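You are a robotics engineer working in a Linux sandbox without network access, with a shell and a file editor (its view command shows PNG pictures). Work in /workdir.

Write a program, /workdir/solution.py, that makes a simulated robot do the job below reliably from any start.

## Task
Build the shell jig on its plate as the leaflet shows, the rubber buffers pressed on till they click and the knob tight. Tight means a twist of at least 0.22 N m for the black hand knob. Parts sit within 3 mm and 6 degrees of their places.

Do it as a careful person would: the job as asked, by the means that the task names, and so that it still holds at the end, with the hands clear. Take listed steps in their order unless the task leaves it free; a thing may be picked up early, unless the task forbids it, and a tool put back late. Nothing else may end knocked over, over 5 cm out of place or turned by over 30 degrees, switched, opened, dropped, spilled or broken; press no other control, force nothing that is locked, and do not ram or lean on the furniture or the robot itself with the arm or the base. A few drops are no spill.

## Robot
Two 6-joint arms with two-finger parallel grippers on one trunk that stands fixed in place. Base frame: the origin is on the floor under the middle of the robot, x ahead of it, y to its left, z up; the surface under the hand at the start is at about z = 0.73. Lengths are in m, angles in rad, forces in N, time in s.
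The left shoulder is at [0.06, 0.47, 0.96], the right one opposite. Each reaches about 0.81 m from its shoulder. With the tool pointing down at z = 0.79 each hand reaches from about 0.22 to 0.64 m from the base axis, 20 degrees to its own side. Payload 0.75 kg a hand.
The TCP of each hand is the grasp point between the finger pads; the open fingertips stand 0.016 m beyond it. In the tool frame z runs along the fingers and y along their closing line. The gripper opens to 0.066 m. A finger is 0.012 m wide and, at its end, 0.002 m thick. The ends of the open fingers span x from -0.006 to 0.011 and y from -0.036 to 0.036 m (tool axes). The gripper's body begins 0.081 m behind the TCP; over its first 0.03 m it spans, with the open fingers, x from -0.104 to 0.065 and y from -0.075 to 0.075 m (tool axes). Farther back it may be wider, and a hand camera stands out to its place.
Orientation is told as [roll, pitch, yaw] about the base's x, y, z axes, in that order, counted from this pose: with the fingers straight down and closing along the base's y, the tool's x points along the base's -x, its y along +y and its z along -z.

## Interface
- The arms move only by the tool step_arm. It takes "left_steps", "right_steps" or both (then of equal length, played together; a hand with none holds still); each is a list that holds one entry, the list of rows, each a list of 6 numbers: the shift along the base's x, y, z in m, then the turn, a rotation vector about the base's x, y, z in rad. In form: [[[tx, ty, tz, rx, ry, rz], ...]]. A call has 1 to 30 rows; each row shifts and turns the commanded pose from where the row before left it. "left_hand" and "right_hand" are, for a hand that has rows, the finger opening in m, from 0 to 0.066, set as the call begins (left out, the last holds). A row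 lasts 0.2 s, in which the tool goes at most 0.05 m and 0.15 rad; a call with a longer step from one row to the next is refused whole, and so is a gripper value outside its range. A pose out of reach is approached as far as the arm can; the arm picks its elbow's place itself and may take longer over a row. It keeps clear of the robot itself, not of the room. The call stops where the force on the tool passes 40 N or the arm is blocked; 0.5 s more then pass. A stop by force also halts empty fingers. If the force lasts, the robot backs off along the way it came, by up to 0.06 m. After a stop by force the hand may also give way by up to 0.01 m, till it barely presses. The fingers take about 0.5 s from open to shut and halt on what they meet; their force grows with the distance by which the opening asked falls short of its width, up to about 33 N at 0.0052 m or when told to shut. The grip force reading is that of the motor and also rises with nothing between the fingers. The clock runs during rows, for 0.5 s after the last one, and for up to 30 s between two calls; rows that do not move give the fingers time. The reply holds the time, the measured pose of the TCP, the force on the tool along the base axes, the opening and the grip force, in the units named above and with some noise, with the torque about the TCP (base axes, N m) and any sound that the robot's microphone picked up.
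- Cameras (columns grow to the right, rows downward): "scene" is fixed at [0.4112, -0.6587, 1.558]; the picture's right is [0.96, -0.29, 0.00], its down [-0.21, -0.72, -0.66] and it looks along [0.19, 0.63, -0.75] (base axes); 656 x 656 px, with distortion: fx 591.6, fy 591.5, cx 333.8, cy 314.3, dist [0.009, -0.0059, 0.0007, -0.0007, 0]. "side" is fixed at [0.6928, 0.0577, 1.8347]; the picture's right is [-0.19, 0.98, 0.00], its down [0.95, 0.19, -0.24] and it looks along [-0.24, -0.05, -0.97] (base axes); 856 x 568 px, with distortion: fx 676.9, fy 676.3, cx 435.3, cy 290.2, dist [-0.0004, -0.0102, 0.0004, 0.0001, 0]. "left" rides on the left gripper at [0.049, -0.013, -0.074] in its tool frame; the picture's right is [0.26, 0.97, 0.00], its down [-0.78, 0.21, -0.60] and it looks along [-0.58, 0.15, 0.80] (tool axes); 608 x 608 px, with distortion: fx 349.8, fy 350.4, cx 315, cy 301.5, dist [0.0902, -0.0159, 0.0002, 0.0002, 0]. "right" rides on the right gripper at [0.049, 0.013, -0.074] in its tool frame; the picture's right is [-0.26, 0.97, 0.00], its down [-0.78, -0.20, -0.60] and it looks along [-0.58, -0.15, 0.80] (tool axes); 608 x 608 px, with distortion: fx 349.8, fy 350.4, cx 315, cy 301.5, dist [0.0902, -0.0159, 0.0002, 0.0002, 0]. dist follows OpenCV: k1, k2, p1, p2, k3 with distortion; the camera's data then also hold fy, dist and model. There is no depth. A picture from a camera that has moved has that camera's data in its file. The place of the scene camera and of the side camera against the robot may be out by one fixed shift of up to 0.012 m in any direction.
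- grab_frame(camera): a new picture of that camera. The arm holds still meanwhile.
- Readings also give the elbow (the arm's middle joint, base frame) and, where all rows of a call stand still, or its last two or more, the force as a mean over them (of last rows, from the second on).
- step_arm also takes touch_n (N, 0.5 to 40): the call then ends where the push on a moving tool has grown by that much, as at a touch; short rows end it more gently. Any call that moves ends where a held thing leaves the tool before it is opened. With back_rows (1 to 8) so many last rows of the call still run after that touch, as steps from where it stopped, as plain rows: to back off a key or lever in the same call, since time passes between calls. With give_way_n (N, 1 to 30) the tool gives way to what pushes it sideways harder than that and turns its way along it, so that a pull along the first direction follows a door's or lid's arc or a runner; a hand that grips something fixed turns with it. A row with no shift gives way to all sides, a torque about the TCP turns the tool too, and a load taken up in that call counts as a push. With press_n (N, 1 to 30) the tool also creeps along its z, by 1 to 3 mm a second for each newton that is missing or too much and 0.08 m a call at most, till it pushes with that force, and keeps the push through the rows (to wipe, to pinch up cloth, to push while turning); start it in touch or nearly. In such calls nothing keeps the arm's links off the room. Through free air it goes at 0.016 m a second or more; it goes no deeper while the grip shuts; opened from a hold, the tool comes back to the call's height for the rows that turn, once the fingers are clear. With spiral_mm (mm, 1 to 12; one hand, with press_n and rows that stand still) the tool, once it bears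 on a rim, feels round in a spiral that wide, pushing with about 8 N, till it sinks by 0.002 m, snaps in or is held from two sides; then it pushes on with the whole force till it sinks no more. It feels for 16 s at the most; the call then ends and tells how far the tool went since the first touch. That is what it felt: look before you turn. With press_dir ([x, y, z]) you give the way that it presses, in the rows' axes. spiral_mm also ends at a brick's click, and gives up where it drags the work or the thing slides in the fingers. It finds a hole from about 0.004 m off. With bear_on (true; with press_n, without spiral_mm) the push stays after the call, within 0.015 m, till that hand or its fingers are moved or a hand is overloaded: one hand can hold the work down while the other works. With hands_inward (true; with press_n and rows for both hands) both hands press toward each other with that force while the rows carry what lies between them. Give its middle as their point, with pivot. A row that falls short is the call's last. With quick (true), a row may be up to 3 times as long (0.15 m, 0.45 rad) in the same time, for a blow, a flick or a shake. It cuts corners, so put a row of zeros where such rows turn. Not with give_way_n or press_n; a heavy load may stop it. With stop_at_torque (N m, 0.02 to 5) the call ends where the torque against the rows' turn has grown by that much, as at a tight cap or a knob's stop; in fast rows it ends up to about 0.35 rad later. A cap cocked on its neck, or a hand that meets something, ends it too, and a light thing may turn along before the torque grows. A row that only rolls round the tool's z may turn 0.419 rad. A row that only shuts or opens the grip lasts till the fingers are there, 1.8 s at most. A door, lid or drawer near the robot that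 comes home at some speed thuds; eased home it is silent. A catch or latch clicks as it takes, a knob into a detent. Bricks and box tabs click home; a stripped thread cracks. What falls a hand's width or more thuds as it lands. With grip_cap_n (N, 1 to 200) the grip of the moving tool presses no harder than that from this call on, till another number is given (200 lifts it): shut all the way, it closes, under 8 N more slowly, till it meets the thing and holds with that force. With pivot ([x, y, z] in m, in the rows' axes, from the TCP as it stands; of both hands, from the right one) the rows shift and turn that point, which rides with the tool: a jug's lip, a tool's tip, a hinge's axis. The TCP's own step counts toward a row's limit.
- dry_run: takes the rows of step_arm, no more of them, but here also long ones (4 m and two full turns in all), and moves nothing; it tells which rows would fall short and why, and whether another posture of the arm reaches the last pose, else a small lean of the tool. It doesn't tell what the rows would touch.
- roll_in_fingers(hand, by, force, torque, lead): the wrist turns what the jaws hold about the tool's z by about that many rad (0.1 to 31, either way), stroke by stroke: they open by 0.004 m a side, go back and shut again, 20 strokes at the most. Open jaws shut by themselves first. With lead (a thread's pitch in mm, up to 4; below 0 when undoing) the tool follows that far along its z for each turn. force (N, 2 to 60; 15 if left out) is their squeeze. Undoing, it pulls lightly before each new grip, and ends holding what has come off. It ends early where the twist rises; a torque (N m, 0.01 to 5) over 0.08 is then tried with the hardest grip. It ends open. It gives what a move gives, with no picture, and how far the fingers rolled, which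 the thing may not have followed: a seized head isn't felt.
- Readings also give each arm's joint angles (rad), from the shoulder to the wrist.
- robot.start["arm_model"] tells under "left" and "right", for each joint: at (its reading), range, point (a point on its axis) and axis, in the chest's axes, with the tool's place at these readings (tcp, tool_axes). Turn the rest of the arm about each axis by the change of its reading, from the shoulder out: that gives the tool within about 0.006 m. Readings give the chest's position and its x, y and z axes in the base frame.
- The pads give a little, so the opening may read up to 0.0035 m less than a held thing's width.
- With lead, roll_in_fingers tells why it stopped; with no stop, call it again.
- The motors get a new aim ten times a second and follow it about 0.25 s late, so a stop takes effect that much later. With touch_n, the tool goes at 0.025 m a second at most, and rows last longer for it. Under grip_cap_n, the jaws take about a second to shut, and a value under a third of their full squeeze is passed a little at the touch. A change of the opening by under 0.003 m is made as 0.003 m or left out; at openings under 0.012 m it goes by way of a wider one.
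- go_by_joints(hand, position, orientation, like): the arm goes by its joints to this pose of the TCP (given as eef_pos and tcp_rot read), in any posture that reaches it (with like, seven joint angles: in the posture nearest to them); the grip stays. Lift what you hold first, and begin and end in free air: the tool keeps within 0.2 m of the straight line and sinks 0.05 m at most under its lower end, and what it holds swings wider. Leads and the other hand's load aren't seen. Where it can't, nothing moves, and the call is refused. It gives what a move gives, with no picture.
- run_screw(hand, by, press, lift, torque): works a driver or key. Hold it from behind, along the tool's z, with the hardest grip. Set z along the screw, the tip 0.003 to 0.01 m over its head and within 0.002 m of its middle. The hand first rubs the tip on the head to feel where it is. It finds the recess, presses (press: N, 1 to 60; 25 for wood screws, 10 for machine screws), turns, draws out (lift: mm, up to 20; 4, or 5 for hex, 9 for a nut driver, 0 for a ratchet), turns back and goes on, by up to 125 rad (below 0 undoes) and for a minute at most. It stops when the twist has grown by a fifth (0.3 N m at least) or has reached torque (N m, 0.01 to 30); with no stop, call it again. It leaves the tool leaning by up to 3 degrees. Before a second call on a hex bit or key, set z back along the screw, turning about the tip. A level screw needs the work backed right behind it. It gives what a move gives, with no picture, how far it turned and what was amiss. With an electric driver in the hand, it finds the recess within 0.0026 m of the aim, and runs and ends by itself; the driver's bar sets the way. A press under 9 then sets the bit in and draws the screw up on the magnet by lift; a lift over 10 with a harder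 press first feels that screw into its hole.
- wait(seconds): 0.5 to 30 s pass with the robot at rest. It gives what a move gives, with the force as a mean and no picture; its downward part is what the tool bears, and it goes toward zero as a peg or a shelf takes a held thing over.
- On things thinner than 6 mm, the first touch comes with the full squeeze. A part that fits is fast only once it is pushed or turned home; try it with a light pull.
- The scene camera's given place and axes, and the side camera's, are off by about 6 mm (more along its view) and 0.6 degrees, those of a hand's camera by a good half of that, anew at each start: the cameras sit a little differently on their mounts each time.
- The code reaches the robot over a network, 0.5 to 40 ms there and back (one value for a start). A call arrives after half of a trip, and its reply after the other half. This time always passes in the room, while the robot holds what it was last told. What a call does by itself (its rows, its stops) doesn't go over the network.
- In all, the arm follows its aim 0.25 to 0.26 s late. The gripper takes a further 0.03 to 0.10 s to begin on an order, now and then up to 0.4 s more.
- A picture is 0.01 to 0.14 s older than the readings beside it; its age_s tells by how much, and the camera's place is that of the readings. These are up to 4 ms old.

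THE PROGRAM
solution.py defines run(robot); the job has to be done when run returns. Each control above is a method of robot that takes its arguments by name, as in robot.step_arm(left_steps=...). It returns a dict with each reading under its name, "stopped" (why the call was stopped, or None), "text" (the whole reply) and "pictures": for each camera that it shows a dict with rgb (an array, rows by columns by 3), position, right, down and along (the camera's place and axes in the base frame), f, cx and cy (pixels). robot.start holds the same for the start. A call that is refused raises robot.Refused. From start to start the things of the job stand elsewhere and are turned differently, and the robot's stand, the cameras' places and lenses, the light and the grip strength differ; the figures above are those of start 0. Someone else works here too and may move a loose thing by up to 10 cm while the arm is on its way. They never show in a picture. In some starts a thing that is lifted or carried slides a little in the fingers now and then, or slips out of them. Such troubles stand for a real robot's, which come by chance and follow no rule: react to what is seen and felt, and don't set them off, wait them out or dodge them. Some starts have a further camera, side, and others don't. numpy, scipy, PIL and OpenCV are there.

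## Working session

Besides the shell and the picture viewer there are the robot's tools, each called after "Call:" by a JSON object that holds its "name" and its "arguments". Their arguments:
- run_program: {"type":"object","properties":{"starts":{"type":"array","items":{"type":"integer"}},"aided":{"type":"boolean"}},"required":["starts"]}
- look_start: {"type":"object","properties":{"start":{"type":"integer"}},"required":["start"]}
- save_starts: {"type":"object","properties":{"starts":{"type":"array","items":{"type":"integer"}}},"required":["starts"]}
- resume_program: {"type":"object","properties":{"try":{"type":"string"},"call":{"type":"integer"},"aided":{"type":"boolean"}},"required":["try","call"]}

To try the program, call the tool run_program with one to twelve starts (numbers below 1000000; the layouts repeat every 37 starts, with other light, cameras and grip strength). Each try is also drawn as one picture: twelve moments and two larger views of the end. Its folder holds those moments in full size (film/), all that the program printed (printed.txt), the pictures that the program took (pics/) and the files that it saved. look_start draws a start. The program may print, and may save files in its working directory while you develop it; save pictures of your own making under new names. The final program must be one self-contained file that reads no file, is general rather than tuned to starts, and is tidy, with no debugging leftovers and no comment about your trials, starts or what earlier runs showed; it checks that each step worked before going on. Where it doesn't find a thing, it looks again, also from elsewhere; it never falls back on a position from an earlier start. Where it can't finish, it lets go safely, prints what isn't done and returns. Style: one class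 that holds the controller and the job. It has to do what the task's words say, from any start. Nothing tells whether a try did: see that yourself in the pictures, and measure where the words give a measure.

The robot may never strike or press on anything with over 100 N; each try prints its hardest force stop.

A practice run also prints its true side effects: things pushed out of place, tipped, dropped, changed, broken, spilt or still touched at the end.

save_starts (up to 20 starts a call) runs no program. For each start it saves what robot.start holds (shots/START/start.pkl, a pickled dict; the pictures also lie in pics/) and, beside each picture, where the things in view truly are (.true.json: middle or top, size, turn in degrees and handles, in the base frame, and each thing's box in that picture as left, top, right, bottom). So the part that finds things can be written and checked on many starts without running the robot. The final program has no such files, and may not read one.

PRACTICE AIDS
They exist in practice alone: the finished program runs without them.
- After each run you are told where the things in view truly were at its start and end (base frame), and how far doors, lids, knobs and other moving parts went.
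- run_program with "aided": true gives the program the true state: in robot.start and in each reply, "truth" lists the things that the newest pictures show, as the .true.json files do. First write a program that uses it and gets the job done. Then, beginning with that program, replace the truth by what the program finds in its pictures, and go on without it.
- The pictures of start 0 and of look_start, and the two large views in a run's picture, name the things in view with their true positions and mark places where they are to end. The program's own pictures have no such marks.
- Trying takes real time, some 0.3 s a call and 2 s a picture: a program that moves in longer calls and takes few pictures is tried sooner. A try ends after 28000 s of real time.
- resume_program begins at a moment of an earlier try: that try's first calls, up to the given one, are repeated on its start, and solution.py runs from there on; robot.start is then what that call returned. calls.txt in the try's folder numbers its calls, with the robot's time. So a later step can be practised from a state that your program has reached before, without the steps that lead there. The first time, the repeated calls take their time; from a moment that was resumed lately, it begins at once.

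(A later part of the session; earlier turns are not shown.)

```bash
cd /workdir && cat src/head.py src/g5_const.py src/c1_motion.py src/c2_room.py src/c3_look.py
```

```text
"""Builds the shell jig on its plate with two soft arms.

Every part has a model of its edges. Laid on the pictures of the hands' cameras, the models tell where the parts
are, how they sit in the fingers, and how far the hands are from where the motors read them. Grips and ways are
chosen on a height map of the table. Each step is checked, and done anew after a trouble.
"""
from contextlib import suppress
from itertools import product
from types import SimpleNamespace as Record

import cv2
import numpy as np
from scipy import ndimage
from scipy.spatial import cKDTree
from scipy.spatial.transform import Rotation



# The height map: its corner and size in the board's frame, how far the hands may go ahead and to the
# left, and the margins that it tells apart (mm).
MAP_CORNER, MAP_SIZE, BOUNDS = (-420, -680), (700, 1330), (240, 600)
MARGINS = (0, 1, 2, 3, 5, 8, 12, 16)
TABLE_TOP, TRUNK_FRONT, TRUNK_TOP = 0.73, 0.185, 0.835


class JigBuilder:
    """Drives the two arms and builds the shell jig."""

    def __init__(self, robot):
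        self.robot = robot
        self.reading = robot.start
        self.shapes = kit_shapes()
        self.grips = {kind: small_grips(kind) for kind in LOOKS}
        self.grips.update({kind: face_grips(self.shapes[kind]) + slot_grips(kind) for kind in set(RACK)})
        self.bodies = []
        self.board = None
        self.ground = None
        self.map = None
        self.clicked = False
        self.places = leaflet()
        self.lost = {}
        self.arms = [Record(side=side, error=np.zeros(len(ERROR_SPREAD)), spread=np.diag(ERROR_SPREAD ** 2 + 1e-14),
                            q=None, aim=None, way=None, trim=np.zeros((3, 6)), opening=OPEN, gap=OPEN, mount=None,
                            held=None, source=None, taken=None, grip=None, load=0.0,
                            mat_colour=np.array([115.0, 134, 123]))
                     for side in SHOULDER]
        self.left, self.right = self.arms
        self.read(robot.start)

    # ------------------------------------------------------------ moving
    def read(self, reply):
        """Take in a reply: sounds, joints (refined by the TCP's finer reading) and where a held part now is."""
        self.reading = reply
        self.clicked |= any(line.startswith('heard') and ('snap' in line or 'click' in line)
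                            for line in reply.get('text', '').splitlines())
        for arm in self.arms:
            q = np.array(reply[arm.side + '_joint angles'])[[0, 1, 3, 4, 5, 6]] * MIRROR[arm.side]
            T, axes, places = chain(arm.side, q)
            q += np.linalg.pinv(np.cross(axes, T[:3, 3] - places).T) @ (reply[arm.side + '_eef_pos'] - T[:3, 3])
            if arm.q is not None:
                kept = np.exp(-np.sqrt(np.abs(q - arm.q).sum() / 0.1))
                arm.error[REST] *= kept
                arm.spread[REST] *= kept
                arm.spread[:, REST] *= kept
                arm.spread[REST, REST] += np.diag(ERROR_SPREAD[REST] ** 2) * (1 - kept ** 2)
            arm.q, arm.gap = q, reply[arm.side + '_finger_gap']
            if arm.held:
                arm.held.T = self.hand(arm) @ arm.grip

    def other(self, arm):
        return self.right if arm is self.left else self.left

    def hand(self, arm, q=None):
        return true_hand(arm.side, arm.q if q is None else q, arm.error, arm.load)

    def joints(self, arm, T):
        return joints_to_read(arm.side, T, arm.error, arm.load)

    def reaches(self, arm, T):
        q = self.joints(arm, T)
        return bool(((q > LOWEST) & (q < HIGHEST)).all())

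    def pose_read(self, arm):
        R = Rotation.from_euler('xyz', self.reading[arm.side + '_tcp_rot']).as_matrix()
        return pose(R @ tool_axes(0, 0), self.reading[arm.side + '_eef_pos'])

    def slack(self, arm):
        """The aim with which an arm stays where it is and pushes on nothing."""
        return chain(arm.side, arm.q + usual_lag(arm.side, arm.q, 0, arm.load))[0]

    def command(self, arm, T):
        """Send an arm by its joints to a pose, which is then known to be its aim."""
        arm.aim = T
        angles = Rotation.from_matrix(T[:3, :3] @ tool_axes(0, 0).T).as_euler('xyz')
        like = np.insert(joints_for(arm.side, T) * MIRROR[arm.side], 2, 0)
        self.read(self.robot.go_by_joints(hand=arm.side, position=T[:3, 3].tolist(), orientation=angles.tolist(),
                                          like=like.tolist()))

    def settle(self, arm):
        """Make an arm's aim known again after a stop."""
        with suppress(self.robot.Refused):
            self.command(arm, self.slack(arm))

    def send(self, arm, aims, pause=1, opening=None, **options):
        """Command the poses `aims` one after the other."""
        rows = []
        for aim in aims:
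            twist = twist_between(aim, arm.aim)
            count = int(max(np.linalg.norm(twist[:3]) / 0.145, np.linalg.norm(twist[3:]) / 0.048)) + 1
            for _ in range(count):
                rows.append(np.roll(twist / count, 3).round(4).tolist())
                arm.aim = nudged(arm.aim, np.roll(rows[-1], 3))
        rows += [[0.0] * 6] * pause
        if opening is not None:
            options[arm.side + '_hand'] = float(np.clip(opening, 0, OPEN))
        for k in range(0, len(rows), 30):
            self.read(self.robot.step_arm(**{arm.side + '_steps': [rows[k:k + 30]]}, **options))
            stopped = self.reading['stopped']
            if stopped:
                self.settle(arm)
                raise RuntimeError('the %s arm was stopped: %s' % (arm.side, stopped))

    def drive(self, arm, path, **options):
        """Bring the joints through the readings `path`. Each is led by what it is going to trail;
        one that has nowhere to go is left slack."""
        q, way, aims = arm.q, np.zeros(6, int), []
        for goal in path:
            moves = np.abs(goal - q) > 0.001
            way, q = np.where(moves, np.sign(goal - q), way).astype(int), np.where(moves, goal, q)
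            aims.append(chain(arm.side, q + usual_lag(arm.side, q, way, arm.load) + arm.trim[way, range(6)])[0])
        arm.way = way
        self.send(arm, aims, **options)

    def glide(self, arm, *stops, step=0.006, **options):
        """Move the hand on straight lines through the poses `stops`."""
        vias = [via for ends in zip((self.hand(arm),) + stops, stops) for via in between(*ends, step)]
        self.drive(arm, [self.joints(arm, via) for via in vias], **options)

    def shift(self, arm, by, **options):
        self.glide(arm, shifted(self.hand(arm), by), **options)

    def come_in(self, arm, T, back, about):
        """Move to T from `back`. Shoulder, elbow and wrist only follow the aim's scatter together if each has
        some way to go, so the hand also turns a little about one of its points."""
        goal = self.joints(arm, T)
        normal = np.r_[turn(EZ * goal[0])[:, 1], 0, 0, 0]
        scatter = np.abs(self.joints(arm, nudged(T, 0.003 * normal)) - goal) + 0.001
        starts = [shifted(nudged(T, angle * normal, apply(T, about)), back)
                  for angle in sorted(np.arange(-0.024, 0.025, 0.004), key=abs)]
        start = max(starts, key=lambda start: self.reaches(arm, start) * min(
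            2.5, *(np.abs(self.joints(arm, start) - goal) / scatter)[[1, 2, 4]]))
        self.glide(arm, start, start, T, step=0.005)

    def arrive(self, arm, T, back, points=(PAD,), within=0.0008):
        """Come in to T from `back` till the given points of the hand are in line. The sticky joints repeat
        themselves only on the same way in, so each miss is taken as a trim for the next."""
        along = unit(back)
        for attempt in range(12):
            self.come_in(arm, T, back, np.mean(points, axis=0))
            miss = (self.joints(arm, T) - arm.q).clip(-0.012, 0.012) * (arm.way != 0)
            arm.trim[arm.way, range(6)] += max(0.7 - 0.15 * attempt, 0.35) * miss
            off = apply(T, points) - apply(self.hand(arm), points)
            off = np.linalg.norm(off - 0.7 * np.outer(off @ along, along), axis=1).max()
            if off < within * (1 + 0.1 * attempt):
                return
            if attempt and off > 0.007:
                break
        raise RuntimeError('the %s hand does not come to its place' % arm.side)

    def swing(self, start, end):
        """Joint readings on the plain way between two postures."""
        count = int(np.ceil(np.abs((end - start) * (1.4, 1.4, 1, 0.8, 0.8, 0.6)).max() / 0.06 + 1e-9))
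        return [start + (end - start) * k / count for k in range(1, count + 1)]

    def set_fingers(self, arm, opening, **options):
        if opening != arm.opening:
            arm.opening = opening
            self.send(arm, [], pause=4, opening=opening, **options)

    def park_pose(self, arm):
        return pose(tool_axes(0, 0), SHOULDER[arm.side] * (1, 0.95, 1) + (0.25, 0, 0.08))

    # ------------------------------------------------------------ keeping clear
    def cells(self, points):
        """Cells of the height map under the points, and the points' heights over the mat (mm)."""
        local = apply(inverse(self.board.T), points) * 1000
        i, j = np.clip(local[:, :2] - MAP_CORNER + 0.5, 0, np.array(MAP_SIZE) - 1).astype(int).T
        return i, j, local[:, 2]

    def chart_ground(self):
        """The height map of what never moves: table, board, the robot's trunk and the bounds of the work place."""
        x, y = np.indices(MAP_SIZE) + np.reshape(MAP_CORNER, (2, 1, 1))
        ahead, aside, _ = apply(self.board.T, np.stack([x, y, 0 * x], -1) / 1000).transpose(2, 0, 1)
        self.ground = np.full(MAP_SIZE, -MAT_THICK, np.float32)
        self.ground[(x > MAT[0]) & (x < MAT[1]) & (y > MAT[2]) & (y < MAT[3])] = 0
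        self.ground[ahead < TRUNK_FRONT] = (TRUNK_TOP - self.board.T[2, 3]) * 1000
        arm_bases = np.hypot(ahead - SHOULDER['left'][0], np.abs(aside) - SHOULDER['left'][1]) < 0.09
        self.ground[arm_bases | (x > BOUNDS[0]) | (y > BOUNDS[1])] = 260
        self.mark(self.ground, self.board)

    def mark(self, height, body):
        i, j, z = self.cells(apply(body.T, body.shape.skin))
        np.maximum.at(height, (i, j), z.astype(np.float32))

    def chart(self, without=None):
        """Make the height maps of all that stands on the table, widened by each of the margins."""
        height = self.ground.copy()
        for body in self.bodies:
            if not any(body is other for other in (without, self.board, self.left.held, self.right.held)):
                self.mark(height, body)
        layers = []
        for r in range(MARGINS[-1] + 1):
            if r in MARGINS:
                layers.append(height + np.float32(0.6 * r))
            height = cv2.dilate(height, cv2.getStructuringElement(cv2.MORPH_RECT if r % 2 else cv2.MORPH_CROSS, (3, 3)))
        self.map = cv2.merge(layers)

    def room(self, points):
        """The widest margin (mm) that all of the points keep; -1 if one is inside something."""
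        i, j, z = self.cells(points)
        return ((-1,) + MARGINS)[int((z[:, None] > self.map[i, j]).all(0).sum())]

    def free(self, hands, points):
        """For many poses of a hand at once, whether these points of it are outside of everything."""
        i, j, z = self.cells((points @ hands[:, :3, :3].transpose(0, 2, 1) + hands[:, None, :3, 3]).reshape(-1, 3))
        return (z > self.map[i, j, 0]).reshape(len(hands), len(points)).all(1)

    def apart(self, arm, points, margin=0.02):
        """Whether the points keep clear of the other arm's hand and of what it holds."""
        other = self.other(arm)
        tree = cKDTree(apply(self.hand(other), self.moving_skin(other)))
        return np.isinf(tree.query(points, distance_upper_bound=margin)[0]).all()

    def moving_skin(self, arm, gap=None):
        """Points all over a hand and what it holds, with room for that to slide down."""
        skin = hand_skin(arm.gap if gap is None else gap)
        if not arm.held:
            return skin
        load = apply(arm.grip, arm.held.shape.outline)
        return np.vstack([skin, load, load - self.hand(arm)[2, :3] * (0.025 if arm.held.kind in RACK else 0.003)])

    def raised(self, arm, T, height):
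        """T lifted to a height, drawn toward the shoulder and tipped as far as the joints' ranges ask."""
        T = shifted(T, EZ * max(height - T[2, 3], 0))
        outward = unit((T[:3, 3] - WRIST_TO_TCP * T[:3, 2] - SHOULDER[arm.side]) * (1, 1, 0))
        for _ in range(20):
            if self.joints(arm, T)[2] > LOWEST[2] + 0.1:
                break
            T = shifted(T, -0.01 * outward)
        q = self.joints(arm, T)
        q[4] = min(q[4], HIGHEST[4] - 0.05)
        return self.hand(arm, q)

    def route(self, arm, here, T):
        """Joint readings along a clear way between two poses: the plain one, or one that goes over the top.
        The margin that it keeps grows with the distance from its ends."""
        skin, start = self.moving_skin(arm), self.joints(arm, here)
        ends = [(end, self.room(apply(end, skin))) for end in (here, T)]
        for height in (None, *np.arange(0.06, 0.43, 0.04)):
            stops = [] if height is None else [self.raised(arm, end, self.board.T[2, 3] + height) for end in (here, T)]
            if not all(self.reaches(arm, stop) for stop in stops):
                continue
            if stops:
                path = [self.joints(arm, via) for via in between(here, stops[0], 0.02)]
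                path += path[-1:] + self.swing(path[-1], self.joints(arm, stops[1]))
                path += path[-1:] + [self.joints(arm, via) for via in between(stops[1], T, 0.02)]
            else:
                path = self.swing(start, self.joints(arm, T))
            checks = np.array([start] + path)
            hands = [self.hand(arm, q) for q in np.vstack([checks[1:], (checks[1:] + checks[:-1]) / 2])]
            growth = np.array([20, 20, 20, 100, 100, 20 if stops else 100])
            margins = (min(MARGINS[-2], *(0.6 * kept - 1.2 + np.linalg.norm(growth * twist_between(hand, end))
                                          for end, kept in ends)) for hand in hands)
            if (all(self.room(apply(hand, skin)) >= margin for hand, margin in zip(hands, margins))
                    and self.apart(arm, np.vstack([apply(hand, skin[::3]) for hand in hands]))):
                return path
        return None

    def travel(self, arm, T, beside=False):
        """Take the hand to T through free air. The other arm makes way, unless this one is to work beside it."""
        if not beside and np.linalg.norm(self.hand(self.other(arm))[:3, 3] - T[:3, 3]) < 0.45:
            self.park(self.other(arm))
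        self.chart()
        here, heading = self.hand(arm), heading_to(arm.side, T[:3, 3])
        detour = pose(tool_axes(heading, 0.4), SHOULDER[arm.side] + turn(EZ * heading) @ (0.42, 0, 0.1))
        for stops in ((here, T), (here, detour, T)):
            legs = [self.route(arm, *ends) for ends in zip(stops, stops[1:])]
            if None not in legs:
                arm.trim[:] = 0
                return self.drive(arm, sum(legs, []), pause=2)
        raise RuntimeError('no clear way for the %s arm' % arm.side)

    def leeway(self, arm, T, opening):
        """The margin that a hand keeps at T, with its fingers as they are and at an opening."""
        return min(self.room(apply(T, self.moving_skin(arm, gap))) for gap in (arm.gap, opening))

    def approach(self, arm, T, back, opening):
        """Travel to a pose at least `back` from T where the fingers have room, and set them.
        Tells how far back that is."""
        self.chart()
        starts = [shifted(T, back + unit(back) * more) for more in (0, 0.01, 0.02, 0.03, 0.045)]
        start = max(starts, key=lambda start: self.reaches(arm, start) * min(10, 2 + self.leeway(arm, start, opening)))
        self.travel(arm, start)
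        self.set_fingers(arm, opening)
        return (start - T)[:3, 3]

    def park(self, arm):
        if np.linalg.norm(self.hand(arm)[:3, 3] - self.park_pose(arm)[:3, 3]) > 0.05:
            self.travel(arm, self.park_pose(arm), beside=True)

    # ------------------------------------------------------------ looking
    def picture(self, camera):
        return make_view(self.robot.grab_frame(camera=camera)['pictures'][camera])

    def body(self, kind, T, fixed=False, rests=True):
        return Record(kind=kind, shape=self.shapes[kind], T=T, fixed=fixed, rests=rests,
                      placed=False, troubles=0, shunned={})

    def landmarks(self):
        return [body for body in self.bodies if body.fixed]

    def find_mount(self, arm):
        """Find how a hand's camera sits, from the outline of the open fingers in its picture."""
        view = make_view(self.robot.start['pictures'][arm.side])
        view.T, view.maps = inverse(self.pose_read(arm)) @ view.T, edge_maps(view)
        tips = [Record(shape=fingertips_shape(arm.gap), T=STILL)]
        fit = search(view, tips, [], view.T[:3, 3], np.diag([0.005] * 3 + [0.003] * 3) ** 2, 2000)
        arm.mount = inverse(fit.motion) @ view.T if fit.score > 0.3 else view.T

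    def lay_out(self, T):
        """Put the board, with the ribs in their rack, at T."""
        self.board = self.body('board', T, fixed=True)
        self.bodies = [self.board] + [self.body(kind, STILL, fixed=True) for kind in RACK]
        for slot, rib in enumerate(self.bodies[1:]):
            rib.T = self.target(rack_place(rib, slot))

    def find_board(self, views):
        """Seek the board all over the table in front of the robot, and trust the view that shows it best."""
        self.lay_out(pose(p=(0.48, 0.05, TABLE_TOP + MAT_THICK / 1000)))
        centre, best = self.board.T[:3, 3], Record(score=0.3, motion=None)
        for view in views:
            if best.score < 0.5:
                view.maps = edge_maps(view)
                best = max(best, search(view, self.bodies, self.bodies, centre, BOARD_SPREAD, 30000),
                           key=lambda fit: fit.score)
        if best.motion is None:
            raise RuntimeError('the plate is not to be seen')
        T = best.motion @ self.board.T
        self.lay_out(pose(turn(EZ * np.arctan2(T[1, 0], T[0, 0])), (*T[:2, 3], centre[2])))
        self.chart_ground()

    def look(self, arm):
        """A picture from a hand's camera. The jig's edges in it tell where the hand truly is, which is
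        put down to the arm's errors."""
        view, other = self.picture(arm.side), self.other(arm)
        view.T = self.hand(arm) @ arm.mount
        view.hidden = hand_mask(view, self.hand(arm), arm.gap) | hand_mask(view, self.hand(other), other.gap, True)
        eye, view.maps = view.T[:3, 3], edge_maps(view)
        slopes = error_slopes(arm.side, arm.q, arm.error, arm.load, eye)
        spread = slopes @ arm.spread @ slopes.T
        reach = view.f[0] * np.sqrt(np.trace(spread[:3, :3]) + np.trace(spread[3:, 3:]) / 0.15 ** 2)
        if reach > 10:
            fit = search(view, self.landmarks(), self.bodies, eye, spread, 6000)
        else:
            fit = align(view, self.landmarks(), self.bodies, eye, spread, max(reach, 3))
        view.score = fit.score * (fit.score > 0.35 and fit.count > 40)
        if view.score:
            gain = arm.spread @ slopes.T @ np.linalg.inv(spread)
            arm.spread -= gain @ (spread - fit.spread) @ gain.T
            view.T = inverse(fit.motion) @ view.T
            for _ in range(4):
                arm.error += gain @ twist_between(view.T, self.hand(arm) @ arm.mount)
        self.colours(arm, view)
        return view

    def see_held(self, arm, view):
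        """Find in a hand's own view how a part sits between its pads: about as it was taken, or else
        as it has slid. Tells how well its edges agree."""
        hand, kind = self.hand(arm), arm.held.kind
        model = Record(shape=self.shapes.get('squeezed ' + kind, arm.held.shape), T=hand @ arm.taken)
        bodies = [model if body is arm.held else body for body in self.bodies]
        axes, about = np.kron(np.eye(2), hand[:3, :3]), apply(hand, PAD)
        down = unit(np.cross(np.cross(hand[:3, 1], -EZ), hand[:3, 1]))
        drops = [pose(p=down * deep) for deep in ((0, 0.005) if kind in LOOKS else (0, 0.009, 0.018, 0.027))]
        wedged = np.diag([0.4 * arm.source.H[2, 1], 0, 0, 0, 0, 0]) ** 2
        spreads = (axes @ (spread + wedged) @ axes.T for spread in (GRIP_SPREAD, SLID_SPREAD))
        fit, slid = find_again(view, model, bodies, about, *spreads, drops)
        if fit.score > 0.35:
            arm.grip = inverse(hand) @ fit.motion @ model.T
        if slid:
            arm.taken = arm.grip
        arm.held.T = hand @ arm.grip
        return fit.score

    def viewpoint(self, arm, target, distance, swivel=0.0, lean=0.0, screens=()):
        """A reachable, clear pose in which the hand's camera sees the target, past the fingertips and the screens."""
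        self.chart()
        spot = arm.mount[:3, 3] + distance * unit(np.array([0.008, 0, 0.017]) - arm.mount[:3, 3])
        for more, aside in sorted(product(np.arange(-0.5, 1, 0.05), np.arange(-0.9, 1, 0.3)),
                                  key=lambda change: np.hypot(change[0], 0.7 * change[1])):
            R = tool_axes(heading_to(arm.side, target) + swivel + aside, lean + more)
            T = pose(R, target - R @ spot)
            if (self.reaches(arm, T) and self.leeway(arm, T, OPEN) >= MARGINS[-2]
                    and not covered(apply(T, arm.mount[:3, 3]), target + ring(circle(0.008, n=6), 0), screens).any()):
                return T
        return None

    def calibrate(self, arm):
        """Show the plate to a hand's camera from several sides, to learn the arm's errors."""
        inward = -np.sign(SHOULDER[arm.side][1])
        target, good = apply(self.board.T, (-0.02, -0.03 - 0.04 * inward, 0)), 0
        for distance, swivel, lean in ((0.36, 0, 0), (0.3, -0.6, 0.15), (0.28, 0.5, -0.15), (0.26, -0.2, 0.4),
                                       (0.34, -0.3, 0.2), (0.32, 0.3, 0.1)):
            T = self.viewpoint(arm, target, distance, swivel * inward, lean)
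            if T is not None and good < 3:
                self.travel(arm, T)
                good += self.look(arm).score > 0.45
        if good < 3:
            raise RuntimeError("the %s hand's camera does not make out the plate" % arm.side)
```

```bash
cd /workdir && cat src/c4_parts.py src/c5_plan.py
```

```text
    # ------------------------------------------------------------ finding the small parts
    def colours(self, arm, view):
        """Give a view its colour masks. The mat's colour is taken from it if it shows enough of the mat."""
        spots = np.stack(np.meshgrid(np.arange(MAT[0] + 8, MAT[1], 8), np.arange(MAT[2] + 8, 200, 8), 0), -1)
        spots = apply(self.board.T, spots.reshape(-1, 3) / 1000)
        pixels = project(view, spots[unit(spots - view.T[:3, 3]) @ view.T[:3, 2] > 0.6])
        u, v = pixels[in_sight(view, pixels)].astype(int).T
        seen = np.log(view.image[v, u] + 1)
        seen = seen[(np.abs(seen @ (-0.5, 1, -0.5) - 0.14) < 0.07) & (np.abs(seen @ (1, 0, -1)) < 0.25)]
        if len(seen) > 40:
            arm.mat_colour = np.exp(np.median(seen, axis=0))
        view.masks = colour_masks(view, arm.mat_colour)

    def refit(self, view, part, spread, reach):
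        """Lay a part's edges on those of a view, and judge how well its edges and its colour agree with it."""
        others = [body for body in self.bodies if body is not part]
        fit = align(view, [part], others + [part], middle(part), spread, reach)
        part.T = fit.motion @ part.T
        points = apply(part.T, part.shape.outline)
        part.shown = (in_sight(view, project(view, points)) & ~covered(view.T[:3, 3], points, others)).mean()
        part.fill, spill = colour_shares(view, part)
        part.score, part.contrast = fit.score, part.fill - spill
        i, j, z = self.cells(points)
        sunk = (self.ground[i, j] > z + 3).mean()
        part.merit = fit.score + 0.2 * np.log(fit.count + 1) + 0.1 * part.contrast + 0.08 * part.rests - 0.5 * sunk
        return fit

    def identify(self, view, kind, way, tries=4):
        """The part of a kind that best explains what a view shows around the ray `way`."""
        eye = view.T[:3, 3]

        def laid(R, level, ray, rests=True):
            part = self.body(kind, pose(R), rests=rests)
            high = self.board.T[2, 3] + level + middle(part)[2] - apply(part.T, part.shape.outline)[:, 2].min()
            part.T = pose(R, eye + ray * (high - eye[2]) / ray[2] - middle(part))
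            return part

        spot = middle(laid(np.eye(3), 0, way))
        i, j, _ = self.cells(spot + np.c_[circle(0.025), np.zeros(32)])
        levels = LEVELS[np.unique(np.abs(self.ground[i, j, None] / 1000 - LEVELS).argmin(1))]
        scale = view.f[0] / ((spot - eye) @ view.T[:3, 2])
        most = 8 if kind == 'strap' else 4
        steps = np.argwhere(np.ones((2 * most + 1,) * 2)) - most
        shifts = steps[:, None] * 0.0025 * scale
        colour = np.pad(view.masks[LOOKS[kind][0]], 1)[None]
        guesses = []
        for R, rests in ways_to_lie(kind):
            part = laid(R, levels[0], way)
            points, tangents = edge_points(view, [part], [part], 0.002 * scale)
            if len(points) > 8:
                pixels, direction = edge_directions(view, points, tangents)
                centre = project(view, middle(part)[None])
                scores = (nearness(view.maps, pixels + shifts, direction).mean(1) + 0.1 * np.log(len(points))
                          + 0.3 * nearness(colour, 0.8 * pixels + 0.2 * centre + shifts, 0).mean(1)
                          - 0.03 * (steps ** 2).sum(1) / most ** 2)
                guesses.append((scores.max(), rests, R, rays(view, centre + shifts[scores.argmax()])[0]))
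        guesses.sort(key=lambda guess: -guess[0] - 0.2 * (abs(guess[2][2, 2]) > 0.99))
        found = []
        for rests, count in ((True, 1 + min(tries, 10)), (False, tries)):
            for _, _, R, ray in [guess for guess in guesses if guess[1] == rests][:count]:
                for level in levels if rests else levels[:1]:
                    found.append(laid(R, level, ray, rests))
                    self.refit(view, found[-1], GUESS_SPREAD[rests], 0.002 * scale)
        for part in sorted(found, key=lambda part: -part.merit)[:2]:
            found.append(changed(part, rests=False))
            self.refit(view, found[-1], GUESS_SPREAD[False], 0.0015 * scale)
        return max(found, key=lambda part: part.merit, default=None)

    def candidates(self, view):
        """Kinds and rays of the coloured patches that nothing known explains."""
        x, y = np.meshgrid(np.arange(*SEEK_AREA[:2], 2), np.arange(*SEEK_AREA[2:], 2), indexing='ij')
        spots = np.stack([x, y, 0 * x], -1) / 1000
        eye = apply(inverse(self.board.T), view.T[:3, 3])
        raised = spots + (eye - spots) * PLATE_TOP / 1000 / eye[2]
        sight = unit(spots - eye) @ self.board.T[:3, :3].T
        pixels = project(view, apply(self.board.T, spots.reshape(-1, 3)))
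        seen = in_sight(view, pixels).reshape(x.shape) & (sight @ view.T[:3, 2] > 0.6) & (sight[..., 2] < -0.55)
        u, v = (pixels.reshape(*x.shape, 2) * seen[..., None] + 0.5).astype(int).transpose(2, 0, 1)
        printed = within(PLATE_LABEL, raised, 2) | within(MAT_LABEL, spots, 2) | within((-32, 32, -62, 62), raised)
        plate, rack = within(PLATE, raised, 2), within(RACK_AREA, raised)
        for kind, (colour, radius, _) in LOOKS.items():
            mask = view.masks[colour][v, u]
            if kind == 'pin':
                mask = np.where(plate, view.masks['uneven'][v, u] & within(PLATE, raised, -9), mask)
            for cell in patches(mask & ~rack & ~(printed & (kind in ('pin', 'sleeve'))), seen, radius / 2):
                foot = apply(self.board.T, raised[cell] if plate[cell] else spots[cell]) + 0.001 * EZ
                if not covered(view.T[:3, 3], foot[None], self.bodies)[0]:
                    yield kind, sight[cell]

    def loose(self, kind=None):
        return [body for body in self.bodies if body.kind in LOOKS and kind in (None, body.kind)
                and not body.placed and all(body is not arm.held for arm in self.arms)]

    def lies_in(self, box, part):
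        return within(box, apply(inverse(self.board.T), middle(part)))

    def forget(self, part):
        self.bodies = [body for body in self.bodies if body is not part]

    def survey(self, view):
        """Bring the loose parts up to date with a view: follow them, forget those that are gone, add new ones."""
        for part in self.loose():
            sight = middle(part) - view.T[:3, 3]
            far = np.linalg.norm(sight)
            if far < 0.33 and sight[2] < -0.55 * far and sight @ view.T[:3, 2] > 0.6 * far:
                self.forget(part)
                again = changed(part)
                self.refit(view, again, FOLLOWING_SPREAD[part.rests], 0.0015 * view.f[0] / far)
                if again.shown > 0.8 and is_plain(again) and far < max(0.2, part.far):
                    part.T, part.far = again.T, far
                if again.shown < 0.8 or again.fill > (0.1 if part.kind == 'pin' else 0.55):
                    self.bodies.append(part)
        for kind, way in self.candidates(view):
            part = self.identify(view, kind, way)
            if (part and part.shown > 0.65 and is_plain(part) and self.lies_in(SEEK_AREA, part)
                    and all(np.linalg.norm(middle(part) - middle(other)) > 0.013 for other in self.loose())):
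                part.far = np.linalg.norm(middle(part) - view.T[:3, 3])
                self.bodies.append(part)

    def look_at(self, spot, distance, slant=0):
        """Survey a spot with the hand that has the nearer view of it. `slant` picks another side to look from."""
        arms = sorted(self.arms, key=lambda arm: np.linalg.norm(spot - SHOULDER[arm.side]))
        ribs = [body for body in self.landmarks() if body is not self.board]
        for screens, farther, arm in product((ribs, ()), (0, 0.05, 0.1), [arm for arm in arms if not arm.held]):
            T = self.viewpoint(arm, spot, distance + farther, *SLANTS[slant % len(SLANTS)], screens)
            if T is not None:
                self.travel(arm, T)
                self.set_fingers(arm, OPEN)
                view = self.look(arm)
                self.survey(view)
                return view
        return None

    def missing(self):
        return [kind for kind in LOOKS
                if sum(body.kind == kind for body in self.bodies) < (6 if kind == 'buffer' else 1)]

    def seek(self, kinds, near=None, rounds=3):
        """Look over the table, round after round from other sides, till all parts of these kinds are known."""
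        spots = [apply(self.board.T, (x / 1000, y / 1000, 0)) for x, y in SEEK_SPOTS]
        if near is not None:
            spots = [np.r_[near[:2], spots[0][2]]] + sorted(spots, key=lambda spot: np.linalg.norm(spot - near))
        for slant in range(rounds):
            for spot in spots:
                if (slant or near is not None) and not set(kinds) & set(self.missing()):
                    return
                self.look_at(spot, 0.26 - 0.03 * slant, slant)

    def examine(self, part):
        """Look closely at a loose part and settle how it lies. False if it is not there."""
        doubts = 0
        for slant in range(3):
            view = self.look_at(middle(part), 0.16, slant)
            if not any(part is body for body in self.bodies):
                return False
            if view is not None:
                self.forget(part)
                found = self.identify(view, part.kind, unit(middle(part) - view.T[:3, 3]), 60)
                self.bodies.append(part)
                if found and found.shown > 0.65 and is_plain(found):
                    part.T, part.rests = found.T, found.rests
                    if found.score > (0.5 if part.kind == 'pin' else 0.58):
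                        return True
                elif not found or found.shown > 0.65:
                    doubts += 1
        if doubts == 3:
            self.forget(part)
        return doubts < 3

    def find_rib(self, rib):
        """Find a rib that has left its slot or the hand: back in the rack, or else anywhere around the place where
        it was lost. Such a find has to hold in a second view."""
        spots = [middle(rib), self.lost.pop(rib.kind, middle(rib))]
        spots += [apply(self.board.T, (x / 1000, y / 1000, 0)) for x, y in RIB_SPOTS]
        for slant, spot in product(range(3), spots):
            view = self.look_at(np.r_[spot[:2], TABLE_TOP + 0.06], 0.3, slant)
            if view is None:
                continue
            if spot is spots[0] and self.follow(view, rib, FOLLOWING_SPREAD[False], RACKED_SPREAD):
                return rib
            others = [body for body in self.bodies if body is not rib]
            finds = []
            for T in ways_to_have_fallen(view, rib, others, spot):
                guess = changed(rib, T=T)
                fit = align(view, [guess], others + [guess], middle(guess), FALLEN_SPREAD, 10)
                guess.T = fit.motion @ T
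                if fit.score > 0.5 and all(np.linalg.norm(middle(guess) - middle(other)) > 0.025
                                           for other in others if other.kind in RACK):
                    finds.append((fit.score ** 2 * fit.count, guess.T))
            if finds:
                rib.T, rib.rests = max(finds, key=lambda find: find[0])[1], False
                view = self.look_at(middle(rib), 0.24, slant + 1)
                if view and self.follow(view, rib, FOLLOWING_SPREAD[False], GUESS_SPREAD[False]):
                    return rib
        raise RuntimeError('the %s is not to be found' % rib.kind)
    # ------------------------------------------------------------ choosing grips
    def holds(self, part, T, rise, up=EZ, perch=None, host=None, skews=(0,)):
        """For each arm and grip, the easiest way to hold a part that stands at T, and on its way `up` from
        there by `rise`. Part and hand may be turned by one of the `skews`: sideways to perch a buffer
        on a peg, else about the vertical, as a lying part is when the fingers close on it."""
        kind, found, slope = part.kind, {}, 0.5 if part.kind in LOOKS else 0.8
        self.chart(without=part)
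        skins = {(width, spare): hand_skin(width + spare, width - 0.003)
                 for width in {grip.width for grip in self.grips[kind]} for spare in SPARES}
        sparse = {width: thinned(skins[width, min(SPARES)], 0.012) for width, _ in skins}
        upright = [T @ like for like in likenesses(kind)]
        about = T[:3, 3] - 0.002 * EZ if perch else middle(part)
        ways = np.array([nudged(way, np.r_[(unit(np.cross(way[:3, 1], EZ)) if perch else EZ) * skew, 0, 0, 0], about)
                         for way in upright for skew in skews])
        tipped = np.tile(np.square(skews), len(upright))
        for arm, (k, grip) in product(self.arms, enumerate(self.grips[kind])):
            if perch not in (None, grip.perch):
                continue
            hands = ways @ grip.H
            usable = np.nonzero((hands[:, 2, 2] < -0.55) & (np.abs(hands[:, 2, 1]) < slope))[0]
            if not len(usable):
                continue
            costs = grip.cost + 2 * (1 + hands[:, 2, 2]) + 4 * np.abs(hands[:, 2, 1]) + 40 * tipped
            costs[usable] += np.maximum(*(strain(arm, hands[usable], high * up) for high in (0, rise)))
            usable = usable[costs[usable] < np.inf]
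            best = Record(cost=np.inf)
            for n in sorted(usable[self.free(hands[usable], sparse[grip.width])], key=lambda n: costs[n]):
                for spare, narrow in SPARES.items():
                    if spare <= grip.spare and costs[n] + narrow < best.cost:
                        skin = skins[grip.width, spare]
                        total = costs[n] + narrow + CRAMPED.get(self.room(apply(hands[n], skin)), 0)
                        if total < best.cost and self.room(apply(hands[n], skin - BACK_OFF * EZ)) > 0:
                            best = changed(grip, cost=total, perch=perch, arm=arm, T=ways[n], up=up, host=host,
                                           upright=upright[n // len(skews)], opening=grip.width + spare)
            if best.cost < np.inf:
                found[arm.side, k] = best
        return found

    def target(self, place):
        return (place.host.part if place.host else self.board).T @ place.T

    def holds_at(self, part, place):
        """The ways to bring a part to a place. A buffer comes in aslant, clear of its rib's crown;
        on a peg that the arms hardly reach it is only perched."""
        T = self.target(place)
        if not len(place.entries):
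            return self.holds(part, T, HOVER)
        if place.kind == 'knob':
            return self.strokes(part, T)
        host = place.host and place.host.part
        up = EZ + 0.2 * unit((T - host.T)[:3, 3] * (1, 1, 0)) if host else EZ
        found = self.holds(part, T, place.entries[0] + 0.01, up, False, host)
        if host and min((hold.cost for hold in found.values()), default=np.inf) > 5:
            found.update(self.holds(part, shifted(T, (PERCH + 0.001) * EZ), 0.015, up, True, host, PERCH_SKEWS))
        return found

    def strokes(self, knob, T):
        """For each arm and grip, the easiest stroke with the knob at T, of one to three fifths of a turn."""
        self.chart(without=knob)
        skin, found = hand_skin(KNOB_OPENING), {}
        ways = [T @ pose(turn(-EZ * k * KNOB_STEP)) for k in range(30)]
        for arm, (k, grip) in product(self.arms, enumerate(self.grips['knob'])):
            if -grip.H[2, 2] > 0.85:
                costs = strain(arm, ways @ grip.H, 0.012 * EZ)
                for n in np.nonzero(costs < np.inf)[0]:
                    costs[n] += CRAMPED.get(self.room(apply(ways[n] @ grip.H, skin)), 0)
                cost, n, steps = min((np.roll(costs, -n)[:steps + 1].max() + 24 / steps, n, steps)
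                                     for n in range(30) for steps in (6, 12, 18))
                if cost < np.inf:
                    found[arm.side, k] = changed(grip, cost=cost + grip.cost + 30 * (1 + grip.H[2, 2]), arm=arm,
                                                 T=ways[n], up=EZ, host=None, opening=KNOB_OPENING,
                                                 angle=steps * KNOB_STEP)
        return found

    def free_spots(self, part):
        """Free spots on the mat (mm): one that both arms reach, and for each arm one to turn the part over on."""
        spots = np.array([(x, y, 0) for x in range(-140, 61, 20) for y in range(-380, 181, 10) if x < -130 or y < -235])
        at = apply(self.board.T, spots / 1000)
        others = [apply(body.T, body.shape.outline) for body in self.loose() if body is not part] + [at[:1] + EZ]
        crowded = 8 * np.maximum(0.06 + 0.025 * (part.kind == 'strap') - cKDTree(np.vstack(others)).query(at)[0], 0)
        far = np.array([np.linalg.norm((at - shoulder)[:, :2], axis=1) for shoulder in SHOULDER.values()])
        return spots[np.argmin([far.max(0) + crowded, *np.abs(far - 0.38) + 2 * crowded], axis=1)]

    def stops(self, part, lying):
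        """Places on the mat where a part can be put down, to be taken anew."""
        spots = self.free_spots(part)
        if not lying:
            return [place(part.kind, spot, heading=heading) for spot in spots
                    for heading in (np.arange(6) * np.pi / 3 if part.kind == 'strap' else [0])]
        stops, centre, radius = [], LOOKS[part.kind][2] * EZ, -1000 * part.shape.outline[:, 1].min()
        for spot, k in product(spots[1:], range(8 * (part.kind != 'strap'))):
            R = turn(EZ * k * np.pi / 4) @ turn(EX * np.pi / 2)
            stops.append(place(part.kind, spot - R @ centre + radius * EZ, points=[centre]))
            stops[-1].T[:3, :3] = R
        return stops

    def rib_stops(self, rib, lying):
        """Places where a fallen rib can be put down: the rack's free slots, or for each way that it may be turned
        the handiest level spot."""
        self.chart(without=rib)
        if not lying:
            slots = [rack_place(rib, k) for k in range(len(RACK))]
            return [slot for slot in slots if self.room(apply(self.target(slot), [0.03 * EZ])) > 0]
        stops, centre = [], rib.shape.outline.mean(0)
        spots = sorted(product(range(-160, 61, 20), range(-100, 501, 20)), key=lambda spot: abs(
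            np.linalg.norm((apply(self.board.T, np.r_[spot, 0] / 1000) - SHOULDER['left'])[:2]) - 0.42))
        for k in range(12):
            R = turn(EZ * k * np.pi / 6) @ UPRIGHT[:3, :3]
            outline = (rib.shape.outline - centre) @ R.T * (1, 1, 0)
            for spot in spots:
                i, j, _ = self.cells(apply(self.board.T, outline + np.r_[spot, 0] / 1000))
                level = self.map[i, j, 0].max()
                borne = outline[self.map[i, j, 0] > level - 0.5, :2] @ circle(1).T
                if level < RACK_HIGH + 1 and self.map[i, j, 4].max() < level + 4 and borne.max(0).min() > 0.015:
                    at = np.r_[spot, level + RIB_THICK / 2] - R @ centre * 1000
                    stops.append(place(rib.kind, at, points=[centre * 1000]))
                    stops[-1].T[:3, :3] = R
                    break
        return stops

    def next_move(self, part, goals):
        """The first move on the easiest way to one of the places `goals`: the hold to take the part by,
        the place to put it, and the hold there."""
        def easiest(holds, nodes):
            links = ((node.rest + holds[key].cost + node.weight * node.holds[key].cost + part.shunned.get(key, 0),
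                      key, node) for node in nodes for key in holds.keys() & node.holds.keys())
            return min(links, key=lambda link: link[0], default=(np.inf, None, None))

        rolls = part.kind in LOOKS and abs(part.T[2, 2]) < 0.4
        here = self.holds(part, part.T, 0.04, skews=LYING_SKEWS if rolls else (0,))
        nodes = [Record(place=goal, holds=holds, rest=0.0, weight=2) for goal, holds in goals]
        least = 2 * min((hold.cost for node in nodes for hold in node.holds.values()), default=np.inf)
        for lying in (False, True) if here and least < np.inf and not part.fixed else ():
            if easiest(here, nodes)[0] < least + (4 if lying else 2) * STOP_COST + 2:
                break
            more = [Record(place=stop, holds=self.holds_at(part, stop), rest=np.inf, weight=1)
                    for stop in (self.stops if part.kind in LOOKS else self.rib_stops)(part, lying)]
            nodes += more
            for node in more + more:
                node.rest = easiest(node.holds, nodes)[0] + STOP_COST
        cost, key, node = easiest(here, nodes)
        if cost == np.inf:
            raise RuntimeError('there is no way to get at the %s' % part.kind)
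        part.shunned[key] = part.shunned.get(key, 0) + 1
        return here[key], node.place, node.holds[key]

    def fingertip_pose(self, part, spot):
        """The easiest way for an arm to set its shut fingertips on a spot of a part: arm, hand pose, point of touch."""
        self.chart(without=part)
        skin, best = hand_skin(0), Record(cost=np.inf)
        for arm, aside, lean, roll in product(self.arms, np.radians(range(-60, 61, 10)), np.radians(range(0, 46, 5)),
                                              np.radians((0, -45, 45, -90, 90))):
            R = tool_axes(heading_to(arm.side, spot) + aside, lean, roll)
            tip = TIP + TIP_SIZE * np.clip(-4 * R[2], -1, 1)
            T = pose(R, spot - R @ tip)
            cost = 4 * lean ** 2 + abs(aside) + strain(arm, [T], HOVER * EZ)[0]
            if cost < best.cost:
                cost += 2 * CRAMPED.get(self.room(apply(T, skin) - 0.003 * EZ), 0)
            if cost < best.cost:
                best = Record(cost=cost, arm=arm, T=T, tip=tip)
        if best.cost == np.inf:
            raise RuntimeError('no finger gets onto the %s' % part.kind)
        return best.arm, best.T, best.tip
```

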